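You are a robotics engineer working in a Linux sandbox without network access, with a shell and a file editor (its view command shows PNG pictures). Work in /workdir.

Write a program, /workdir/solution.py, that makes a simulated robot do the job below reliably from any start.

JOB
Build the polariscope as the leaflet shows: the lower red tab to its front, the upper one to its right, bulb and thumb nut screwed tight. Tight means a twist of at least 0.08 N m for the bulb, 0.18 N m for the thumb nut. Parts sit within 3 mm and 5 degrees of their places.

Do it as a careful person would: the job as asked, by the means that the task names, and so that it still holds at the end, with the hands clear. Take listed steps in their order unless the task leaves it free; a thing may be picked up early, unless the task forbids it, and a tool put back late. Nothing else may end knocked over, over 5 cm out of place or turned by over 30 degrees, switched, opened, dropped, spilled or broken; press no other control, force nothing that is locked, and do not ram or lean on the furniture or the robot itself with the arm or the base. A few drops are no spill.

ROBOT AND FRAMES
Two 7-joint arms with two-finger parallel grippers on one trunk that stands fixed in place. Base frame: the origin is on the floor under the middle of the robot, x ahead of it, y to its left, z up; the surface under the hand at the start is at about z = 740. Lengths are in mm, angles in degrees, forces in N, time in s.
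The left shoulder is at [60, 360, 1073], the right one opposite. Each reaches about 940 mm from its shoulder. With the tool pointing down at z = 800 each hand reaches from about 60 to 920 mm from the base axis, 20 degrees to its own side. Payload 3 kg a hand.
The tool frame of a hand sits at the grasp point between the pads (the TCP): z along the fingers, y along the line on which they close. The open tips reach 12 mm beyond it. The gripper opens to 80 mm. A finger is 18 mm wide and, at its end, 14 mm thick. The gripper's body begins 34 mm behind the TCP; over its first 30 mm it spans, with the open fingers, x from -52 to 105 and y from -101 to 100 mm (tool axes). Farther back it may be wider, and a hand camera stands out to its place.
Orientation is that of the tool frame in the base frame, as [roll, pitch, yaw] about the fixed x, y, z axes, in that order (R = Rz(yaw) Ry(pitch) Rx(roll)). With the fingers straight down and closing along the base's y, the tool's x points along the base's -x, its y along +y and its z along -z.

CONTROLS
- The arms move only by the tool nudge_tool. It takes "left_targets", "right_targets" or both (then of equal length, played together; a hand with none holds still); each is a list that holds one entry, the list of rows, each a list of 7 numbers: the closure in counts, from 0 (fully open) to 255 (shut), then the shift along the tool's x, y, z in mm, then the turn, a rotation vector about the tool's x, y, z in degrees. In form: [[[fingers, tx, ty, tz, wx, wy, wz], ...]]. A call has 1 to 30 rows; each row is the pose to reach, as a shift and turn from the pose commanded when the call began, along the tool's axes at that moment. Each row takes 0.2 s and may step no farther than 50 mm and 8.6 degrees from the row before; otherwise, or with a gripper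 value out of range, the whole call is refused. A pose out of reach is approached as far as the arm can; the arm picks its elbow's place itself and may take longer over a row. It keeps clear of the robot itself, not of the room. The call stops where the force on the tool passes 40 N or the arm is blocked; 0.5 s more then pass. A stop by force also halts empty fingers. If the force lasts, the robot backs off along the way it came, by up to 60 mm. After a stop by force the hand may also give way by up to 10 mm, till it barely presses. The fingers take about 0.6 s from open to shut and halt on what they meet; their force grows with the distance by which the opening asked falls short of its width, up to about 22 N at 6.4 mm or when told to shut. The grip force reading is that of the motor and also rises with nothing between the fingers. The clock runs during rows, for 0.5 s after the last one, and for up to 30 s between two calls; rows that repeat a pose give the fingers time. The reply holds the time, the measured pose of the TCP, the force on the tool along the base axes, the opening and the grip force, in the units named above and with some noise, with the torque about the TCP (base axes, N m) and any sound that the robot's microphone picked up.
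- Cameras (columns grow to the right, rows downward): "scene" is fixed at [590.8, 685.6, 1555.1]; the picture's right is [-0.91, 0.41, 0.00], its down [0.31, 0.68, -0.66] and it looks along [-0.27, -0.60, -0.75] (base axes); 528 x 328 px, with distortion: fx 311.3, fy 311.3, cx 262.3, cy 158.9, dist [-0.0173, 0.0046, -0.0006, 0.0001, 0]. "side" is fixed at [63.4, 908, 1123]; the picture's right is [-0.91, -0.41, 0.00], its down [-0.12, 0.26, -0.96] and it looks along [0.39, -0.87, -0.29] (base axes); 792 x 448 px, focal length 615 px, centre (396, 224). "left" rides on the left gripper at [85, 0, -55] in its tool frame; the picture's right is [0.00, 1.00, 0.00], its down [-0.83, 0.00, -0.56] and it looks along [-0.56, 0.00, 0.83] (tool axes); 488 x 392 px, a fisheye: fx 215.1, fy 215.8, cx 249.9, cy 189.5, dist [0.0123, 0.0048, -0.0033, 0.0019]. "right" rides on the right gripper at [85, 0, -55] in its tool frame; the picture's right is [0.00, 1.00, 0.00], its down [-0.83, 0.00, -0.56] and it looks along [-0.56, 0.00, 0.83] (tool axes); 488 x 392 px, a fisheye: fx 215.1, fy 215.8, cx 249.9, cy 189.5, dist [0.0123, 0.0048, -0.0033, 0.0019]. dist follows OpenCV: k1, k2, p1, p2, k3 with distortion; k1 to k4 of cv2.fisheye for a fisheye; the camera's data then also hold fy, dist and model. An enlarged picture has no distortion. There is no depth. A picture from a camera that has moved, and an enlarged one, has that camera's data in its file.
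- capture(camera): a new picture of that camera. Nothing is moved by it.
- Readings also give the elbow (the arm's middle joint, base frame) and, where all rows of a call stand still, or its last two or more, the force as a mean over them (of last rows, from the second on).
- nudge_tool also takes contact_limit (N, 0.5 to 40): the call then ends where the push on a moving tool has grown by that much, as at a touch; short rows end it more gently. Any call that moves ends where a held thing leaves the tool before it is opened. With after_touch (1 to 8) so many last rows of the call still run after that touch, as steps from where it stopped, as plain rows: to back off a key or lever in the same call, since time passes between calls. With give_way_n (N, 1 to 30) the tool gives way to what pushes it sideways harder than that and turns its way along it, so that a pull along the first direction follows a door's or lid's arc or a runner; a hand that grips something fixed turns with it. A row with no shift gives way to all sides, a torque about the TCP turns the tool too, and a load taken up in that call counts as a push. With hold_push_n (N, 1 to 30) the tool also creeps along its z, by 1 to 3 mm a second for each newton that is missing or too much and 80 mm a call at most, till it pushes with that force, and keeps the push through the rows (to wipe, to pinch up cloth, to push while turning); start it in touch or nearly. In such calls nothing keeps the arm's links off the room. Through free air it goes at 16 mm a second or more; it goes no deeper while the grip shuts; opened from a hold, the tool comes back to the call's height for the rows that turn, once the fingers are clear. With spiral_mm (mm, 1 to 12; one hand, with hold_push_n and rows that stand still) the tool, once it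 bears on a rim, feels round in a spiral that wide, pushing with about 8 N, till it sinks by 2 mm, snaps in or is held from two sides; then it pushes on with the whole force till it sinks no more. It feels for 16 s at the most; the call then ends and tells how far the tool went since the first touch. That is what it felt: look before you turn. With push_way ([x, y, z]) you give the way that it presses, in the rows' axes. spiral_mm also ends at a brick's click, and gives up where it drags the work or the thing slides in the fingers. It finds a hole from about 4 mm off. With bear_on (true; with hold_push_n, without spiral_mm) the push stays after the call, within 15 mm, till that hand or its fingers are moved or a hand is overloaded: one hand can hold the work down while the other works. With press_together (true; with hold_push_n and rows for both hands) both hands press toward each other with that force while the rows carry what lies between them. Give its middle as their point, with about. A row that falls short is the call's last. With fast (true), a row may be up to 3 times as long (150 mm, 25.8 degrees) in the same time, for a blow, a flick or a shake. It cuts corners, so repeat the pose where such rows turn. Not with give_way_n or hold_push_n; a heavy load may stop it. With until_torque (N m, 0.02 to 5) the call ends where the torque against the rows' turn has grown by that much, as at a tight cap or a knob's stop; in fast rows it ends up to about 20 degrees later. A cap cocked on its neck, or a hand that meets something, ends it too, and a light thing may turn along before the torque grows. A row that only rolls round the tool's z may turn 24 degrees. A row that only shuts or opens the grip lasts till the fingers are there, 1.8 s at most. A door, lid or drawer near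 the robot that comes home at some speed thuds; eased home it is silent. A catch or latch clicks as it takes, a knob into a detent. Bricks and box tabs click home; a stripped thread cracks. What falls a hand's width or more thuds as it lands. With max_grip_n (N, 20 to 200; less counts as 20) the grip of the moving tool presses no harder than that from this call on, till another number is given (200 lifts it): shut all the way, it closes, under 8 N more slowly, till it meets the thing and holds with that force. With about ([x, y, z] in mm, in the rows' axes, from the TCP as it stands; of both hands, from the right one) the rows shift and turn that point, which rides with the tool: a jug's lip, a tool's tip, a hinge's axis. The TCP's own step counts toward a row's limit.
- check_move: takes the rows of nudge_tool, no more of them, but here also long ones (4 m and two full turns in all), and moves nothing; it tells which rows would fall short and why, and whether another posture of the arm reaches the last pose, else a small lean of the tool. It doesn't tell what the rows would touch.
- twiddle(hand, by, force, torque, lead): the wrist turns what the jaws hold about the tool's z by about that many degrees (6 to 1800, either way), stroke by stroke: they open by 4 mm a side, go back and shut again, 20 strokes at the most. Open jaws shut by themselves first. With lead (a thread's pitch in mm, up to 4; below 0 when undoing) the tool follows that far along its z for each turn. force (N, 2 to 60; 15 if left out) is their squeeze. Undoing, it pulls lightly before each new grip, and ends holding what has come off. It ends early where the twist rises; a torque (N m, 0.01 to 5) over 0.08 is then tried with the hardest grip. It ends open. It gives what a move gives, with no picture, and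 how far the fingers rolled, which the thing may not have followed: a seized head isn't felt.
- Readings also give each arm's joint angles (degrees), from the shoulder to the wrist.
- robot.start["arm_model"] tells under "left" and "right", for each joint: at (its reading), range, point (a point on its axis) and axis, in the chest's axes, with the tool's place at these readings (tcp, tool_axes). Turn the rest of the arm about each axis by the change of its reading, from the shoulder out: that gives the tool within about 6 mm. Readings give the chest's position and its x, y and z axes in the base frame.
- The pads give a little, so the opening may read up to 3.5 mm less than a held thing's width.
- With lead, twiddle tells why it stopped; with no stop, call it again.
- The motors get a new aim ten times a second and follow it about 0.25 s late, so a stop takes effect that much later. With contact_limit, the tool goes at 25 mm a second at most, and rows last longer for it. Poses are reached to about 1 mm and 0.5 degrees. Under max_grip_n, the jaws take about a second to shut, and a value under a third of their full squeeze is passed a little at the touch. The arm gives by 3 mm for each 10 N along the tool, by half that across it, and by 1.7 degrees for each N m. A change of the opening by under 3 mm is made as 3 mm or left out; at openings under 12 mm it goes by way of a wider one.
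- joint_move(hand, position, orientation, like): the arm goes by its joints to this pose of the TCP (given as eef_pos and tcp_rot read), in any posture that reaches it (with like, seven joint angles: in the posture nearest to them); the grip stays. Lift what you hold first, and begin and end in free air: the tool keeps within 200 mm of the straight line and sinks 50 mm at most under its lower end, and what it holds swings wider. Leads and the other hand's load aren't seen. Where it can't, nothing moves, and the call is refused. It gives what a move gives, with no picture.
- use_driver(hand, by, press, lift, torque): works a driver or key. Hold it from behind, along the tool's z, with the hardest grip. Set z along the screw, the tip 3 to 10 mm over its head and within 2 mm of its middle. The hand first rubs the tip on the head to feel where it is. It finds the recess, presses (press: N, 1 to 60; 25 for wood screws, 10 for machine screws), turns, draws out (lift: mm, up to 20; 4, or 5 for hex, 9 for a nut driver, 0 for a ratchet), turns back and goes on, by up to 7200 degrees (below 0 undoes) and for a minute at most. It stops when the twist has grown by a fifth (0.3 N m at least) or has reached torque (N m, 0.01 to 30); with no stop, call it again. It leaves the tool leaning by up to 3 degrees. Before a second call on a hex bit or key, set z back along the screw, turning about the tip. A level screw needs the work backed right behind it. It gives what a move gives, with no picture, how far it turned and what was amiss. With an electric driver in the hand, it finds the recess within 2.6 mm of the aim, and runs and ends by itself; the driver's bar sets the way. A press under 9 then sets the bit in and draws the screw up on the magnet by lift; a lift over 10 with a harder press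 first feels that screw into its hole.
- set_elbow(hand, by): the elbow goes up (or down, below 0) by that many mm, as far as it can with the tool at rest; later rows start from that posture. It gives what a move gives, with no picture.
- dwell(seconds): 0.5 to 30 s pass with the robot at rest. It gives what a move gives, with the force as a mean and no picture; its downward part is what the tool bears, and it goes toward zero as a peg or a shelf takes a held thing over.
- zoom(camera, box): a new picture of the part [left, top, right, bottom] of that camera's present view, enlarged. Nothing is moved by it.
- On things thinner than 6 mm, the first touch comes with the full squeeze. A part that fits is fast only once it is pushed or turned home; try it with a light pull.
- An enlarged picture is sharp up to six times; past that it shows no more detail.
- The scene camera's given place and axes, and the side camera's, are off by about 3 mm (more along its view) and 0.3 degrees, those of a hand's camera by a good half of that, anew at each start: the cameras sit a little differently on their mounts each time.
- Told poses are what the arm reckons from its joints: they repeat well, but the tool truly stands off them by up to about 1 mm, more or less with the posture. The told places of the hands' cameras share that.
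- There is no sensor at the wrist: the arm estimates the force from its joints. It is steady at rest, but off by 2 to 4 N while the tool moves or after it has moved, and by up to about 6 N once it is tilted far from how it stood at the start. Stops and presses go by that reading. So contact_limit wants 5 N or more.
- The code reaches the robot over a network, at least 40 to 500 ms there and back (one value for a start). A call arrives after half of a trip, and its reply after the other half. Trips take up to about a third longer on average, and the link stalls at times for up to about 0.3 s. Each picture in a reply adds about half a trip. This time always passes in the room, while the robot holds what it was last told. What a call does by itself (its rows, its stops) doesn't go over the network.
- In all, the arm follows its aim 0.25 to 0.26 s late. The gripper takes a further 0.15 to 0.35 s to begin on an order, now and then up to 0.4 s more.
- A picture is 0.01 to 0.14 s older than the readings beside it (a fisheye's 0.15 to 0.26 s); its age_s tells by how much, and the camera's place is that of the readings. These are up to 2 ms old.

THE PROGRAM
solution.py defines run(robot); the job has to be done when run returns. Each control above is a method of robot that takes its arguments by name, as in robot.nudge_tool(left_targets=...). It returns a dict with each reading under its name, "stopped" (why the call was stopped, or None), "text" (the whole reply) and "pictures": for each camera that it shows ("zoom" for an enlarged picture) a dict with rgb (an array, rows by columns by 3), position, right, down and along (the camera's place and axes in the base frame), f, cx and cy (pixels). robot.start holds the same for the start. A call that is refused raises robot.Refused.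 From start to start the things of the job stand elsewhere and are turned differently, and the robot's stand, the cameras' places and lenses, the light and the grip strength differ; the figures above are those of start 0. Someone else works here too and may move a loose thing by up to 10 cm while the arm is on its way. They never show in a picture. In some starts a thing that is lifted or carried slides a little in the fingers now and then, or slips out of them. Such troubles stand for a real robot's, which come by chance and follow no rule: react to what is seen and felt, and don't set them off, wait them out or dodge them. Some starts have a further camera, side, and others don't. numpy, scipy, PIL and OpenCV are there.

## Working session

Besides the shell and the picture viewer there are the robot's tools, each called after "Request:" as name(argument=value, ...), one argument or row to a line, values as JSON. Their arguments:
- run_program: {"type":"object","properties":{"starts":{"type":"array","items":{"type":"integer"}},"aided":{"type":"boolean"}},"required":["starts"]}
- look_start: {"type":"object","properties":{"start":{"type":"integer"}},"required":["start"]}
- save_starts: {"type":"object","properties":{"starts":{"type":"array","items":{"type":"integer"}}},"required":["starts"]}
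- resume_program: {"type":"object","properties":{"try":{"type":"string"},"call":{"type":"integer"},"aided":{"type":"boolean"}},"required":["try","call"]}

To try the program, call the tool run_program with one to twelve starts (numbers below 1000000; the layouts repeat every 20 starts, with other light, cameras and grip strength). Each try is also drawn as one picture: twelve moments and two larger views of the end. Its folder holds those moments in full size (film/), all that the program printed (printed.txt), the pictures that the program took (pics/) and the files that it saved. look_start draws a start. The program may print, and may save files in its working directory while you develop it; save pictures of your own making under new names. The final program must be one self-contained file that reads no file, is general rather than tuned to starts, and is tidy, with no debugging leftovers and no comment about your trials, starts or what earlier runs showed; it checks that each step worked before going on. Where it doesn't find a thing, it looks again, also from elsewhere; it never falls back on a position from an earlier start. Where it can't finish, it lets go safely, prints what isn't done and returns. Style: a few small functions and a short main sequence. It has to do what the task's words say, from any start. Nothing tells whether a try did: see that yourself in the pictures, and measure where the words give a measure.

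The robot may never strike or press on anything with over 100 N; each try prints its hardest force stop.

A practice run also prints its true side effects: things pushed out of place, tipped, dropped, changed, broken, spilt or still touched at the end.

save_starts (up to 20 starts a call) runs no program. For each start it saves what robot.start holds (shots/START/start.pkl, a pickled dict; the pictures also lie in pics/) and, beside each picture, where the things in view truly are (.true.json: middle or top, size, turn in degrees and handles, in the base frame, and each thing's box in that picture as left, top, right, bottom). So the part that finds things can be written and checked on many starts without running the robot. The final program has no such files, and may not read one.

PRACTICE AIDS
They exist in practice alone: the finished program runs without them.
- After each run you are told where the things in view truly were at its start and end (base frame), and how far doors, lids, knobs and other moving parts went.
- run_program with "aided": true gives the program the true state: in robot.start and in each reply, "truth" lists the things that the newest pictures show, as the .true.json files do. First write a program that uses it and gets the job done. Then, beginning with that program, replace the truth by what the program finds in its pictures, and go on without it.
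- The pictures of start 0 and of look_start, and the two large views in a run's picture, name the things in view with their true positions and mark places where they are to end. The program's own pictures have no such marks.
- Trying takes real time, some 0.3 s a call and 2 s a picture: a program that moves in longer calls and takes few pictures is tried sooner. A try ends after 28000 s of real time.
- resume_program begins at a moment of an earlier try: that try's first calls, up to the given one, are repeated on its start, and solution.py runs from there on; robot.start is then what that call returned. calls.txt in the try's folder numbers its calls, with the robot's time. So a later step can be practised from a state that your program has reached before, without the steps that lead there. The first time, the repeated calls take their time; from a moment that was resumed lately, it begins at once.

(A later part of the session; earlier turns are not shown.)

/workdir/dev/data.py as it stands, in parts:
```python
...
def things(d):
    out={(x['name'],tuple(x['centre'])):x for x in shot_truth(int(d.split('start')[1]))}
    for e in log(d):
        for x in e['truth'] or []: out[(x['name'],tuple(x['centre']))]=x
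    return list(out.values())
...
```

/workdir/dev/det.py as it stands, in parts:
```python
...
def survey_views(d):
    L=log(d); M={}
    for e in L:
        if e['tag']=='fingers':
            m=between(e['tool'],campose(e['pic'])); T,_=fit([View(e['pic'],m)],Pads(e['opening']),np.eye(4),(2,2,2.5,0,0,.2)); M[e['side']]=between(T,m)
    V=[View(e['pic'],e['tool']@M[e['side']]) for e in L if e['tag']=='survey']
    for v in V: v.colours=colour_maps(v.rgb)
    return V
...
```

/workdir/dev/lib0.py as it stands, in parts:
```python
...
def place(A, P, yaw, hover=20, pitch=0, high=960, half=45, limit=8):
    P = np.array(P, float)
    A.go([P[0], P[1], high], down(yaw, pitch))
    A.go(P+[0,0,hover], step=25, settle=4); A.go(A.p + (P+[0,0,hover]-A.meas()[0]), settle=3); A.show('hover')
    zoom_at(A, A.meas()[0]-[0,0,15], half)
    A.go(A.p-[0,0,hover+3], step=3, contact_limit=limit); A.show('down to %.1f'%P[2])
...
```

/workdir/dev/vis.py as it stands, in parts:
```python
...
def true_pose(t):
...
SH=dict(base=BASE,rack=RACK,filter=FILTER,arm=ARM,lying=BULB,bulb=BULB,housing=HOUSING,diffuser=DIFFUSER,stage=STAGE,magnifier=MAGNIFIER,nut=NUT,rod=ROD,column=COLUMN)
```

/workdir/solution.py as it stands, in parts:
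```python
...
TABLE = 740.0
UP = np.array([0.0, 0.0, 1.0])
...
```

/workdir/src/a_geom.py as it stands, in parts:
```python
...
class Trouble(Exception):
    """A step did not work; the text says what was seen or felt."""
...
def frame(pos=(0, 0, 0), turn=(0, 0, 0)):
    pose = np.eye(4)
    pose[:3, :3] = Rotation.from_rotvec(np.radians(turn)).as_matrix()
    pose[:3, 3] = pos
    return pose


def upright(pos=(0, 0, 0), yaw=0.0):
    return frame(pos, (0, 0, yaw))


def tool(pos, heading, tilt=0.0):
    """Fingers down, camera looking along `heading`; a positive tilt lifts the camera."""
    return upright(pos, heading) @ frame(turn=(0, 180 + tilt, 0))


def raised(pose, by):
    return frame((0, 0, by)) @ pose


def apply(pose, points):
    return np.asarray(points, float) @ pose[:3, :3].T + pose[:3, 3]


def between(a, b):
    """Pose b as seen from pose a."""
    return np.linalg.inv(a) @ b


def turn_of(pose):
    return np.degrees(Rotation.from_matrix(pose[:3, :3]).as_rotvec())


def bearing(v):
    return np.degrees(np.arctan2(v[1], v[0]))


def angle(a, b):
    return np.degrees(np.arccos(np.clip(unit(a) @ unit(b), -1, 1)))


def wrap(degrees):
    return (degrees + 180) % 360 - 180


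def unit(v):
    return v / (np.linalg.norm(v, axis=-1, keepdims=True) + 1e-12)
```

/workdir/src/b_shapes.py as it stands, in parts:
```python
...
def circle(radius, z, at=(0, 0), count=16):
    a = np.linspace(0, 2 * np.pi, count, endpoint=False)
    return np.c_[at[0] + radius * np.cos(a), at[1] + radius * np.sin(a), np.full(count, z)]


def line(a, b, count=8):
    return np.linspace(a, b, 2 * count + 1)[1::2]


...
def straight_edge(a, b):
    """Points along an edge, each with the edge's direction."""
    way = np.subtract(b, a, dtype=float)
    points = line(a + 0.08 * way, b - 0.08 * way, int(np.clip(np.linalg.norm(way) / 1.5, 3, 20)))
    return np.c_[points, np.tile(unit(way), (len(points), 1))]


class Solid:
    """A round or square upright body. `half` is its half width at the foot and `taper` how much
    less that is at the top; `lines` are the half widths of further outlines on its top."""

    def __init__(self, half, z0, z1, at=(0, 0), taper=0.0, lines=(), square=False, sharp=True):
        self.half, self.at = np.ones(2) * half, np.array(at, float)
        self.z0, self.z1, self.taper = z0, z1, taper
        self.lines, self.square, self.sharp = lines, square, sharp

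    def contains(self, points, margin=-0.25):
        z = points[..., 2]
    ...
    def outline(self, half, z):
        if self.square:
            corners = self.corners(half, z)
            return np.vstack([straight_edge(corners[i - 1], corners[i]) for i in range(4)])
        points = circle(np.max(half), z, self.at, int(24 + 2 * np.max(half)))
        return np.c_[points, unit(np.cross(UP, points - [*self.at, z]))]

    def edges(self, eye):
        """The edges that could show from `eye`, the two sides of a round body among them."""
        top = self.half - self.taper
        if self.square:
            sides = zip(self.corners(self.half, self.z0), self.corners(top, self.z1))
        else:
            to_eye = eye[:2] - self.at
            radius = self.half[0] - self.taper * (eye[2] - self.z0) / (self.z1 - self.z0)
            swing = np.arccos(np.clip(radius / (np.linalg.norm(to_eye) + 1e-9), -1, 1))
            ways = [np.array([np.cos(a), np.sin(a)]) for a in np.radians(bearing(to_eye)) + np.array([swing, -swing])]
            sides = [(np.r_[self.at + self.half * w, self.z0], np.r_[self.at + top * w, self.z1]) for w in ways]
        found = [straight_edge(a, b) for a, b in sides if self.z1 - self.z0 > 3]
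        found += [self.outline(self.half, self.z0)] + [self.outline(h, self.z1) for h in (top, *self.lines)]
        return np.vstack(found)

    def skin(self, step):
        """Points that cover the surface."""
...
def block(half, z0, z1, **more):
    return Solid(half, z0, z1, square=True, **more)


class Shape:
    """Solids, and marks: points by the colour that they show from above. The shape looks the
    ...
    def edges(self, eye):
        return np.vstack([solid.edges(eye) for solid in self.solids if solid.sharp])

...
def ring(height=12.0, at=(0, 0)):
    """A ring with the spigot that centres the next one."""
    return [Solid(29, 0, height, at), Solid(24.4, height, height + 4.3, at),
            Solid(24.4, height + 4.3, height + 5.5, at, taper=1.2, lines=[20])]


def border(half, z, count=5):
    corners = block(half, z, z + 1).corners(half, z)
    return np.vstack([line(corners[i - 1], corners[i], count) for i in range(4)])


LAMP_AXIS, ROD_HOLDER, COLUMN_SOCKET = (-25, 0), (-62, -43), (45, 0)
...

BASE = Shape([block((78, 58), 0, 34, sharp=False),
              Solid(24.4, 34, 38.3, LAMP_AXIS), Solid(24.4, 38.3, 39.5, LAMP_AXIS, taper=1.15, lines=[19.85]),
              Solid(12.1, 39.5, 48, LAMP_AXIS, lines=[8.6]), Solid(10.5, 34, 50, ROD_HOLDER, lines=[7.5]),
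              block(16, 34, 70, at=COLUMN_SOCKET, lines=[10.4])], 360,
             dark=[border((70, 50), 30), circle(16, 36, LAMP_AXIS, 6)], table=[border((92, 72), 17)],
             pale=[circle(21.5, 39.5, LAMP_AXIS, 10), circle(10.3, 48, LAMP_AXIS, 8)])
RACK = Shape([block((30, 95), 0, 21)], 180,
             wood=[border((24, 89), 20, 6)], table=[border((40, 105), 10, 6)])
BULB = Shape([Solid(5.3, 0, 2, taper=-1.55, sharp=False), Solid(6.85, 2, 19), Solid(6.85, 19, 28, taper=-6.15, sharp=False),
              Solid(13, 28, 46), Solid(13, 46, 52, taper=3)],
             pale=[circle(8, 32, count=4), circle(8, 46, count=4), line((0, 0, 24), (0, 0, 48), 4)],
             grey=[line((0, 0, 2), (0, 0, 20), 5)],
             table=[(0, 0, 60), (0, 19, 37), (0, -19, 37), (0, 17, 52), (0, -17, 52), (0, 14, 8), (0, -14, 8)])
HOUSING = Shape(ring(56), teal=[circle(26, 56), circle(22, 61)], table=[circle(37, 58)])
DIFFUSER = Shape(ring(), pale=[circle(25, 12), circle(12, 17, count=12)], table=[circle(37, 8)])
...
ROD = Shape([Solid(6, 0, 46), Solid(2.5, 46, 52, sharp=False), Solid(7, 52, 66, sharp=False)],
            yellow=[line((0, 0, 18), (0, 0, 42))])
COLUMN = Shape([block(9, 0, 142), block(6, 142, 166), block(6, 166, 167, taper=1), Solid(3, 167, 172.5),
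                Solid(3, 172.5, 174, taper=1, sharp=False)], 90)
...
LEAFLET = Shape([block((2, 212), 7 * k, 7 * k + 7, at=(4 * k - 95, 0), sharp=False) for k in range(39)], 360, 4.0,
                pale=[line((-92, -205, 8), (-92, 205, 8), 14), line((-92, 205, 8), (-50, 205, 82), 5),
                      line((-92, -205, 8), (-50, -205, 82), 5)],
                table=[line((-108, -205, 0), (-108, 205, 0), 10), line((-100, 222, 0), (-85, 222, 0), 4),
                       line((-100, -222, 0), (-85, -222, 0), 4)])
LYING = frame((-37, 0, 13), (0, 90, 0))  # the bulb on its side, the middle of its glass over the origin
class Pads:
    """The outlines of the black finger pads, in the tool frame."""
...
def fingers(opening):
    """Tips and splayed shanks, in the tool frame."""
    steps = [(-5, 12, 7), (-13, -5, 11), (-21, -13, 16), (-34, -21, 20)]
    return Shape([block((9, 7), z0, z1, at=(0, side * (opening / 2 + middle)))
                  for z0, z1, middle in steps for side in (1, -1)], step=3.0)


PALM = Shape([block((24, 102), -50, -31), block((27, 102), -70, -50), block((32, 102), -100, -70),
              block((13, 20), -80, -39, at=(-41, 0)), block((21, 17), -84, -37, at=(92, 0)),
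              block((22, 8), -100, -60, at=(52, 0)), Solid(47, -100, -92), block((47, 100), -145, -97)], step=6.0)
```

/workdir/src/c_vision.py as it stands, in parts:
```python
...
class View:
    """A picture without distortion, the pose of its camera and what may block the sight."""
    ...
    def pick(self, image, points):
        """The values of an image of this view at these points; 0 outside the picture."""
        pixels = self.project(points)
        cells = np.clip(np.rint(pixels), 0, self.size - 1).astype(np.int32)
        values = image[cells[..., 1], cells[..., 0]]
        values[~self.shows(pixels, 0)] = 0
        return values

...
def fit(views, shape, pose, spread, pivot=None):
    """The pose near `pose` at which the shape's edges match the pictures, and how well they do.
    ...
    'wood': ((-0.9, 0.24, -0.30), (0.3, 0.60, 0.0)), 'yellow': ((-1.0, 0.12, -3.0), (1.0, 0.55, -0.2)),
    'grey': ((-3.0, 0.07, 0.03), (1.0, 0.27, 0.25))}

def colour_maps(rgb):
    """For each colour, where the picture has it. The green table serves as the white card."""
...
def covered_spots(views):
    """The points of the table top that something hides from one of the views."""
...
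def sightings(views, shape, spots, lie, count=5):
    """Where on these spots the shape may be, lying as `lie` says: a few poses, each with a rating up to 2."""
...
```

View /workdir/pics/f.png

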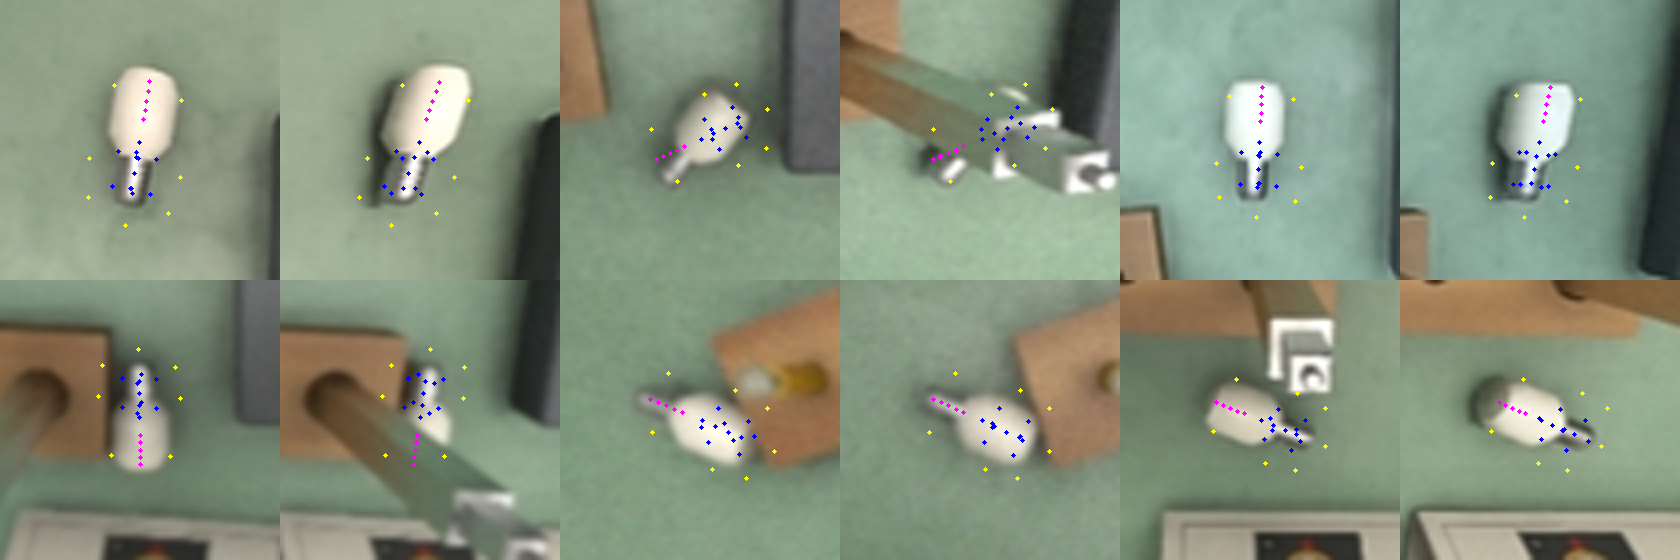

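```bash
cd /workdir; python3 - <<'E'
s=open('src/b_shapes.py').read()
s=s.replace('''less that is at the top; `lines` are the half widths of further outlines on its top."""''','''less that is at the top. `shows` names the edges that a picture can be matched with, and `lines`
    are the half widths of further outlines on its top."""''')
s=s.replace("square=False, sharp=True):","square=False, shows='foot sides top'):").replace("self.lines, self.square, self.sharp = lines, square, sharp","self.lines, self.square, self.shows = lines, square, shows")
s=s.replace('''        found = [straight_edge(a, b) for a, b in sides if self.z1 - self.z0 > 3]
        found += [self.outline(self.half, self.z0)] + [self.outline(h, self.z1) for h in (top, *self.lines)]
        return np.vstack(found)
''','''        found = [straight_edge(a, b) for a, b in sides if 'sides' in self.shows]
        found += [self.outline(self.half, self.z0)] * ('foot' in self.shows)
        found += [self.outline(top, self.z1)] * ('top' in self.shows)
        return found + [self.outline(half, self.z1) for half in self.lines]
''')
s=s.replace("np.vstack([solid.edges(eye) for solid in self.solids if solid.sharp])","np.vstack([edge for solid in self.solids for edge in solid.edges(eye)])")
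s=s.replace("sharp=False","shows=''")
s=s.replace("Solid(24.4, height + 4.3, height + 5.5, at, taper=1.2, lines=[20])","Solid(24.4, height + 4.3, height + 5.5, at, taper=1.2, lines=[20], shows='top')")
s=s.replace("Solid(24.4, 34, 38.3, LAMP_AXIS), Solid(24.4, 38.3, 39.5, LAMP_AXIS, taper=1.15, lines=[19.85]),","Solid(24.4, 34, 38.3, LAMP_AXIS),\n              Solid(24.4, 38.3, 39.5, LAMP_AXIS, taper=1.15, lines=[19.85], shows='top'),")
s=s.replace("block(6, 166, 167, taper=1), Solid(3, 167, 172.5),","block(6, 166, 167, taper=1, shows='top'),\n                Solid(3, 167, 172.5, shows='sides'),").replace("Solid(3, 172.5, 174, taper=1, shows='')","Solid(3, 172.5, 174, taper=1, shows='top')")
a=s.index("BULB = "); b=s.index("HOUSING =")
s=s[:a]+'''BULB = Shape([Solid(5.3, 0, 2, taper=-1.55, shows='foot'), Solid(6.85, 2, 19, shows='sides'),
              Solid(8, 19, 28, taper=-5, shows='sides'), Solid(13, 28, 46, shows='sides'),
              Solid(13, 46, 52, taper=3, shows='sides top')],
             white=[circle(8, 32, count=4), circle(8, 46, count=4), line((0, 0, 24), (0, 0, 48), 4)],
             grey=[line((0, 0, 2), (0, 0, 20), 5)],
             table=[(0, 0, 60), (0, 0, -7)] + [(0, side * y, z) for side in (1, -1)
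                                               for y, z in ((11, -2), (14, 6), (14, 14), (19, 28), (19, 40), (17, 52))])
'''+s[b:]
open('src/b_shapes.py','w').write(s)
s=open('src/c_vision.py').read()
s=s.replace("'grey': ((-3.0, 0.07, 0.03), (1.0, 0.27, 0.25))}","'grey': ((-3.0, 0.07, 0.03), (1.0, 0.27, 0.25)), 'white': ((-0.15, 0.13, 0.02), (1.0, 0.27, 0.16))}")
open('src/c_vision.py','w').write(s)
E
cat > src/d_hand.py <<'E'


# ---------------------------------------------------------------- one arm

SHOULDER = {'left': np.array([60.0, 360.0, 1073.0]), 'right': np.array([60.0, -360.0, 1073.0])}
SIGN = {'left': 1, 'right': -1}
UPPER_ARM, FOREARM, FOREARM_KINK, WRIST_HEIGHT, WRIST_OFFSET = 326.6, 392.8, 12.1, 207.0, 88.0


class Posture:
    """How an arm stands, elbow up, with its tool at a pose."""

    def __init__(self, side, pose):
        axis = pose[:3, 2]
        flange = pose[:3, 3] - WRIST_HEIGHT * axis - SHOULDER[side]
        outward = unit(flange * (1, 1, 0))
        for _ in range(5):
            wrist = flange - WRIST_OFFSET * outward
            self.stretch, level = np.linalg.norm(wrist), unit(wrist * (1, 1, 0))
            inner = (self.stretch ** 2 + FOREARM ** 2 - UPPER_ARM ** 2) / (2 * self.stretch * FOREARM)
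            pitch = np.arcsin(wrist[2] / self.stretch) - np.arccos(np.clip(inner, -1, 1)) - np.radians(FOREARM_KINK)
            forearm, across = np.cos(pitch) * level + np.sin(pitch) * UP, np.cross(UP, level)
            hinge = unit(np.cross(forearm, axis))
            hinge *= np.sign(hinge @ across)
            outward = np.cross(axis, hinge)
        self.twist = angle(hinge, across)
        self.bend = np.degrees(np.arctan2(forearm @ outward, forearm @ axis))
        roll = SIGN[side] * bearing([-pose[:3, 0] @ outward, -pose[:3, 0] @ hinge])
        self.roll = wrap(roll + 45) - 45
        self.heading = bearing(level) + SIGN[side] * self.roll
        self.links = SHOULDER[side] + np.array([flange, wrist] + [wrist - k * forearm for k in (60, 120, 180)])

    def slack(self):
        """How far the posture is from the arm's limits; below 0 it is out of reach."""
        return min((708 - self.stretch) / 50, (self.stretch - 225) / 100, (self.bend + 22) / 40,
                   (65 - self.twist) / 50, (153 - abs(self.roll + 45)) / 25, 1)


def swing(side, start, end):
    """Poses from one to the other, turning the way round that the wrist allows."""
    about_up = Posture(side, end).heading - Posture(side, start).heading
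    rest = turn_of(between(upright(yaw=about_up) @ start, end))
    count = int(max(np.linalg.norm(end[:3, 3] - start[:3, 3]) / 35, (abs(about_up) + np.linalg.norm(rest)) / 7.5)) + 1
    poses = [upright(yaw=t * about_up) @ start @ frame(turn=t * rest) for t in np.linspace(0, 1, count + 1)]
    for pose, position in zip(poses, np.linspace(start[:3, 3], end[:3, 3], count + 1)):
        pose[:3, 3] = position
    return poses


def straight(start, end, step):
    change = between(start, end)
    shift, turn = change[:3, 3], turn_of(change)
    count = int(max(np.linalg.norm(shift) / step, np.linalg.norm(turn) / 7.5)) + 1
    return [start @ frame(t * shift, t * turn) for t in np.linspace(0, 1, count + 1)[1:]]


class Hand:
    def __init__(self, robot, side):
        self.robot, self.side, self.reply = robot, side, robot.start
        self.lens = robot.start['pictures'][side]
        axes = np.transpose([self.lens[key] for key in ('right', 'down', 'along')])
        self.mount = between(self.pose, frame(self.lens['position'], np.degrees(Rotation.from_matrix(axes).as_rotvec())))
        self.gap = 80.0       # the opening asked for
        self.part = None      # what the fingers hold
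        self.hold = None      # that part's pose in the tool frame

    def reading(self, name):
        return self.reply[f'{self.side}_{name}']

    @property
    def pose(self):
        turn = Rotation.from_euler('xyz', self.reading('tcp_rot'), degrees=True).as_rotvec()
        return frame(self.reading('eef_pos'), np.degrees(turn))

    def send(self, shifts, **options):
        """One call, each row a pose relative to the present one. Gives why it stopped, if it did."""
        closure = 255 * (1 - self.gap / 80)
        rows = [[float(x) for x in (closure, *shift[:3, 3], *turn_of(shift))] for shift in shifts]
        self.reply = self.robot.nudge_tool(**{self.side + '_targets': [rows]}, **options)
        return self.reply['stopped']

    def follow(self, poses, settle=2):
        for first in range(0, len(poses), 21):
            batch = poses[first:first + 21]
            stopped = self.send([between(self.pose, pose) for pose in batch + batch[-1:] * settle])
            if stopped or np.linalg.norm(self.pose[:3, 3] - batch[-1][:3, 3]) > 8:
                raise Trouble(f'the {self.side} arm did not get there ({stopped or "out of reach"})')

    def move(self, pose, step=20.0, settle=2):
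        self.follow(straight(self.pose, pose, step), settle)

    def feel(self, pose, limit=8.0, step=3.0):
        """Moves till the pose or a touch; tells whether it touched."""
        start = self.pose
        step = max(step, np.linalg.norm(pose[:3, 3] - start[:3, 3]) / 25)
        return bool(self.send([between(start, p) for p in straight(start, pose, step) + [pose]], contact_limit=limit))

    def rest(self, rows=2, **options):
        return self.send([np.eye(4)] * rows, **options)

    def set_gap(self, gap):
        self.gap = min(gap, 80.0)
        self.rest()
        return self.reading('opening')

    def straighten_elbow(self):
        """Brings the elbow back over the line from shoulder to wrist when it has swung aside."""
        posture = Posture(self.side, self.pose)
        level = unit((posture.links[1] - SHOULDER[self.side]) * (1, 1, 0))
        if abs(np.cross(UP, level) @ (self.reading('elbow') - SHOULDER[self.side])) > 90:
            like = list(self.reading('joint angles'))
            like[0], like[2], like[4], like[6] = -SIGN[self.side] * bearing(level), 0, 0, posture.roll
            try:
                self.reply = self.robot.joint_move(hand=self.side, position=list(self.reading('eef_pos')),
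                                                   orientation=list(self.reading('tcp_rot')), like=[float(q) for q in like])
            except self.robot.Refused:
                pass

    def zoom(self, box, blockers=()):
        picture = self.robot.zoom(camera=self.side, box=[float(x) for x in box])['pictures']['zoom']
        return View(picture, self.pose @ self.mount, [(fingers(self.reading('opening')), self.pose), *blockers])

    def look(self, points, margin=6.0, blockers=()):
        """An enlarged picture that holds these points."""
        local = apply(np.linalg.inv(self.pose @ self.mount), points)
        off_axis = np.arctan2(np.linalg.norm(local[:, :2], axis=1), local[:, 2])
        pixels = unit(local[:, :2]) * (self.lens['f'] * off_axis)[:, None] + (self.lens['cx'], self.lens['cy'])
        size = np.array(self.lens['rgb'].shape[1::-1])
        half = np.ptp(pixels, axis=0).max() / 2 + margin * self.lens['f'] / np.linalg.norm(local.mean(0))
        half = np.clip(half, 40, 160)
        middle = np.clip((pixels.min(0) + pixels.max(0)) / 2, half, size - half)
        return self.zoom([*(middle - half), *(middle + half)], blockers)

    def calibrate(self):
        """Finds where the camera truly sits, from where it sees the finger pads."""
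        pads = Pads(self.set_gap(40))
        view = self.look(apply(self.pose, pads.skin), margin=7)
        view.blockers = []
        seen, support = fit([view], pads, self.pose, (2, 2, 2.5, 0, 0, 0.15), self.pose)
        if support > 0.6:
            self.mount = between(seen, view.camera)
        return support > 0.6
E
cat > src/e_bench.py <<'E'


# ---------------------------------------------------------------- the bench

class Room:
    """The heights of things over the bench, widened by several margins."""
    CELL, CORNER, CELLS = 2.0, np.array([0.0, -900.0]), (600, 900)
    MARGINS, LINK = (2, 4, 8, 14, 22), 60

    def __init__(self, things):
        heights = np.full(self.CELLS, TABLE + 0.5, np.float32)
        for thing in things:
            points = apply(thing.pose, thing.shape.skin)
            np.maximum.at(heights, self.cells(points), points[:, 2])
        self.heights = {margin: cv2.dilate(heights, cv2.getStructuringElement(cv2.MORPH_ELLIPSE, (margin + 1,) * 2))
                        for margin in (*self.MARGINS, self.LINK)}

    def cells(self, points):
        return tuple(np.clip(np.rint((points[:, :2] - self.CORNER) / self.CELL), 0, np.array(self.CELLS) - 1).astype(int).T)

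    def headroom(self, points, margin):
        return (points[:, 2] - self.heights[margin][self.cells(points)]).min()

    def clearance(self, points):
        """The widest margin that these points keep to their sides; 0 where they would touch."""
        cells = self.cells(points)
        return max([0] + [m for m in self.MARGINS if (points[:, 2] >= self.heights[m][cells]).all()])

    def link_room(self, posture):
        return self.headroom(posture.links - 55 * UP, self.LINK)

    def cost(self, side, pose, cloud):
        """How awkward it is to bring the tool straight down to a pose; infinite where it can't be done."""
        clearance = self.clearance(apply(pose, cloud))
        if not clearance:
            return np.inf
        postures = [Posture(side, raised(pose, by)) for by in (0, 70, max(960 - pose[2, 3], 90))]
        slack = min(posture.slack() for posture in postures)
        if slack < 0 or self.link_room(postures[0]) < 0:
            return np.inf
        return 16 / clearance + 3 * (1 - slack) ** 2


def hand_cloud(gap):
    return np.vstack([fingers(gap).skin, PALM.skin])


class Thing:
    def __init__(self, name, shape):
        self.name, self.shape = name, shape
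        self.pose = None
        self.fixed = False    # True once its place is certain not to change
        self.misses = []      # places where a close look did not find it


class Bench:
    """The two hands, and all that is known of the things on the bench."""

    def __init__(self, robot, parts):
        self.hands = [Hand(robot, side) for side in ('left', 'right')]
        self.base, self.leaflet, self.rack = Thing('base', BASE), Thing('leaflet', LEAFLET), Thing('rack', RACK)
        self.things = [self.base, self.leaflet, self.rack, *parts]
        self.surveys = 0

    def others(self, *things):
        held = [hand.part for hand in self.hands]
        return [t for t in self.things if t.pose is not None and t not in things and t not in held]

    def blockers(self, hand, thing):
        """What may stand between the hand's camera and a thing."""
        near = [(t.shape, t.pose) for t in self.others(thing, self.leaflet)
                if np.linalg.norm(t.pose[:2, 3] - thing.pose[:2, 3]) < 130]
        return near + ([(hand.part.shape, hand.pose @ hand.hold)] if hand.part not in (None, thing) else [])

    def travel(self, hand, goal, gap=None, least=0.0):
        """Up, across and down to a pose, high enough for the hand and its load to clear everything."""
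        room, cloud = Room(self.others()), hand_cloud(80 if gap else hand.reading('opening'))[::3]
        if hand.part:
            cloud = np.vstack([cloud, apply(hand.hold, hand.part.shape.skin[::3])])
        across = swing(hand.side, hand.pose, goal)
        needed = [pose[2, 3] + 15 - min(room.headroom(apply(pose, cloud), 22), room.link_room(Posture(hand.side, pose)))
                  for pose in across]
        height = max(*needed, least, min(hand.pose[2, 3], goal[2, 3]))
        across = [raised(pose, max(height - pose[2, 3], 0)) for pose in across]
        if gap and across[0][2, 3] > hand.pose[2, 3] + 1:
            hand.move(across[0], 35, settle=0)
        hand.gap = gap or hand.gap
        hand.follow(straight(hand.pose, across[0], 35) + across[1:] + straight(across[-1], goal, 35), settle=3)

    def park(self, hand, gap=None):
        goal = tool((380, SIGN[hand.side] * 420, 1050), 0)
        if np.linalg.norm(hand.pose[:3, 3] - goal[:3, 3]) > 20:
            self.travel(hand, goal, gap)
        hand.straighten_elbow()

    def use(self, hand):
        for other in self.hands:
            if other is not hand:
                self.park(other)
        return hand

    def overview(self):
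        """Pictures of the whole bench from above, each time from other places."""
        x, ys = [(580, (130, 380)), (540, (40, 280)), (600, (200, 440))][self.surveys % 3]
        self.surveys += 1
        views = []
        for hand in self.hands:
            self.use(hand)
            cx, cy = hand.lens['cx'], hand.lens['cy']
            for y in ys:
                self.travel(hand, tool((x, SIGN[hand.side] * y, 1060), 0, 20), 80, least=1040)
                views.append(hand.zoom([cx - 150, max(cy - 172, 0), cx + 150, max(cy - 172, 0) + 300]))
                views[-1].colours = colour_maps(views[-1].rgb)
        return views

    def survey(self):
        """Finds anew all things that are not fixed. One that does not show keeps its last known place."""
        views = self.overview()
        spots = covered_spots(views)
        found = [thing for thing in self.things if thing.fixed]
        for thing in sorted(self.things, key=lambda t: t.shape in (BULB, ROD, COLUMN)):
            if not thing.fixed:
                options = [(pose, rating - 0.3 * sum(np.linalg.norm(pose[:3, 3] - miss) < 25 for miss in thing.misses))
                           for pose, rating in self.guesses(views, thing.shape, spots, found)]
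                pose, rating = max(options, key=lambda option: option[1], default=(None, 0))
                if rating > 1.15:
                    thing.pose = pose
                    found.append(thing)
        return found

    def guesses(self, views, shape, spots, found):
        """Poses that a shape may have, on the table top away from what is found or in the rack's holes."""
        options = []
        if shape.marks.get('table') is not None:
            room = Room(found)
            free = spots[room.heights[2][room.cells(spots)] < TABLE + 5]
            options += sightings(views, shape, free, LYING if shape is BULB else np.eye(4))
        if self.rack in found:
            near = sorted(views, key=lambda view: abs(view.camera[1, 3] - self.rack.pose[1, 3]))[:3]
            for y in RACK_HOLES.get(shape, ()):
                pose, support = fit(near, shape, self.rack.pose @ frame((0, y, 6)), (1.5, 1.5, 0, 0, 0, bool(shape.period)))
                options.append((pose, support + colour_share(near, shape, pose)))
        return options


RACK_HOLES = {BULB: [0], ROD: [-60, 60], COLUMN: [65, -65]}


def colour_share(views, shape, pose):
    """How well the first of a shape's colours shows in the best of the views."""
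    colour, points = next(iter(shape.marks.items()))
    return max(view.pick(view.colours[colour], apply(pose, points)).mean() for view in views)
E
python3 - <<'E'
s=open('/workdir/src/b_shapes.py').read()
s=s.replace("Solid(3, 172.5, 174, taper=1, shows='top')], 90)","Solid(3, 172.5, 174, taper=1, shows='top')], 90,\n               grey=[border(7.5, 142, 1), border(4.5, 167, 1)])")
open('/workdir/src/b_shapes.py','w').write(s)
E
cat > dev/det3.py <<'E'
import sys; sys.path[:0]=['dev']
from det import *
class FB(Bench):
    def __init__(s,V):
        s.V=V; s.hands=[]
        s.base, s.leaflet, s.rack = Thing('base', BASE), Thing('leaflet', LEAFLET), Thing('rack', RACK)
        s.things=[s.base,s.leaflet,s.rack]+[Thing(k,SH[k]) for k in 'bulb housing diffuser filter stage rod column arm nut filter magnifier'.split()]
    def overview(s): return s.V
    def guesses(s,views,shape,spots,found):
        o=Bench.guesses(s,views,shape,spots,found); s.last[shape]=sorted([round(float(r),2) for p,r in o])[::-1][:3]; return o
for d in RUNS[int(sys.argv[1])::2]:
    t0=time.time(); B=FB(survey_views(d)); B.last={}; B.survey(); T=[true_pose(t) for t in things(d)]; out=[]
    for t in B.things:
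        if t.pose is None: out.append(t.name+' NONE'); continue
        mid=(0,0,26) if t.name=='bulb' else (0,0,0)
        e=min([np.linalg.norm(apply(t.pose,mid)-apply(Q,mid)) for k,Q in T if k==t.name or (k,t.name)==('lying','bulb')] or [-1])
        if e>4 or t.name in('bulb','rod','column'): out.append(f'{t.name} {e:.1f} {B.last[t.shape]}')
    print(d[5:],round(time.time()-t0),out,flush=True)
E
(python3 dev/det3.py 0 > /tmp/a.txt 2>&1 &  python3 dev/det3.py 1 > /tmp/b.txt 2>&1; wait); cat /tmp/a.txt /tmp/b.txt
```

```text
014_start20 14 ['bulb 2.7 [1.64, 1.46, 1.42]', 'rod 1.1 [1.71, 1.38]', 'column 0.6 [1.73, 0.18]']
014_start2 16 ['bulb 1.5 [1.76, 1.43, 1.4]', 'rod 0.4 [1.69, 1.43]', 'column 1.2 [1.6, 0.41]']
014_start4 16 ['bulb 1.1 [1.55, 1.41, 1.25]', 'rod 0.7 [1.69, 1.42]', 'column 0.1 [1.71, 0.09]']
014_start6 15 ['bulb 0.4 [1.65, 1.28, 1.2]', 'rod 0.9 [1.74, 1.17]', 'column 0.4 [1.65, 0.31]']
014_start8 16 ['bulb 1.4 [1.76, 1.41, 1.23]', 'rod 0.3 [1.68, 1.37]', 'column 0.5 [1.72, 0.17]']
015_start10 15 ['bulb 0.9 [1.72, 1.49, 1.36]', 'rod 0.4 [1.72, 1.42]', 'column 0.8 [1.7, 0.19]']
015_start12 16 ['bulb 2.5 [1.57, 1.36, 1.25]', 'filter 4.6 [1.61, 1.59, 1.58]', 'rod 1.8 [1.63, 0.96]', 'column 1.1 [1.67, 0.28]']
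015_start14 17 ['bulb 4.4 [1.56, 1.23, 1.18]', 'rod 2.6 [1.55, 1.29]', 'column 1.4 [1.5, 0.09]']
015_start16 15 ['bulb 2.3 [1.59, 1.41, 1.38]', 'rod 0.7 [1.6, 1.34]', 'column 1.6 [1.62, 0.17]']
015_start18 14 ['bulb 2.6 [1.68, 1.46, 1.37]', 'rod 0.6 [1.53, 1.36]', 'column 1.1 [1.67, 0.15]']
014_start21 14 ['leaflet 5.0 [1.56, 1.55, 1.43]', 'bulb 1.5 [1.74, 1.46, 1.35]', 'rod 2.9 [1.71, 1.37]', 'column 1.7 [1.59, 0.23]']
014_start3 15 ['bulb 0.3 [1.51, 1.37, 1.35]', 'rod 0.6 [1.55, 0.71]', 'column 0.4 [1.76, 0.17]']
014_start5 16 ['bulb 3.1 [1.61, 1.31, 1.28]', 'rod 1.7 [1.67, 1.48]', 'column 0.5 [1.75, 0.07]']
014_start7 14 ['bulb 2.5 [1.45, 1.26, 1.25]', 'rod 0.4 [1.7, 1.44]', 'column 0.7 [1.41, 1.23]']
014_start9 17 ['bulb 1.5 [1.51, 1.35, 1.28]', 'rod 1.6 [1.52, 1.38]', 'column 1.1 [1.59, 0.13]']
015_start11 14 ['bulb 3.7 [1.78, 1.44, 1.35]', 'rod 3.5 [1.64, 1.51]', 'column 2.5 [1.62, 0.09]']
015_start13 16 ['bulb 2.0 [1.45, 1.18, 1.18]', 'rod 1.9 [1.64, 1.46]', 'column 1.0 [1.54, 0.93]']
015_start15 14 ['bulb 2.7 [1.64, 1.39, 1.34]', 'rod 1.4 [1.55, 1.35]', 'column 0.8 [1.7, 0.22]']
015_start17 16 ['leaflet 6.0 [1.58, 1.58, 1.5]', 'bulb 0.6 [1.43, 1.34, 1.31]', 'rod 0.9 [1.64, 0.81]', 'column 1.0 [1.6, 0.16]']
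015_start19 16 ['bulb 1.6 [1.64, 1.3, 1.28]', 'rod 0.4 [1.72, 1.46]', 'column 0.2 [1.71, 0.17]']
```

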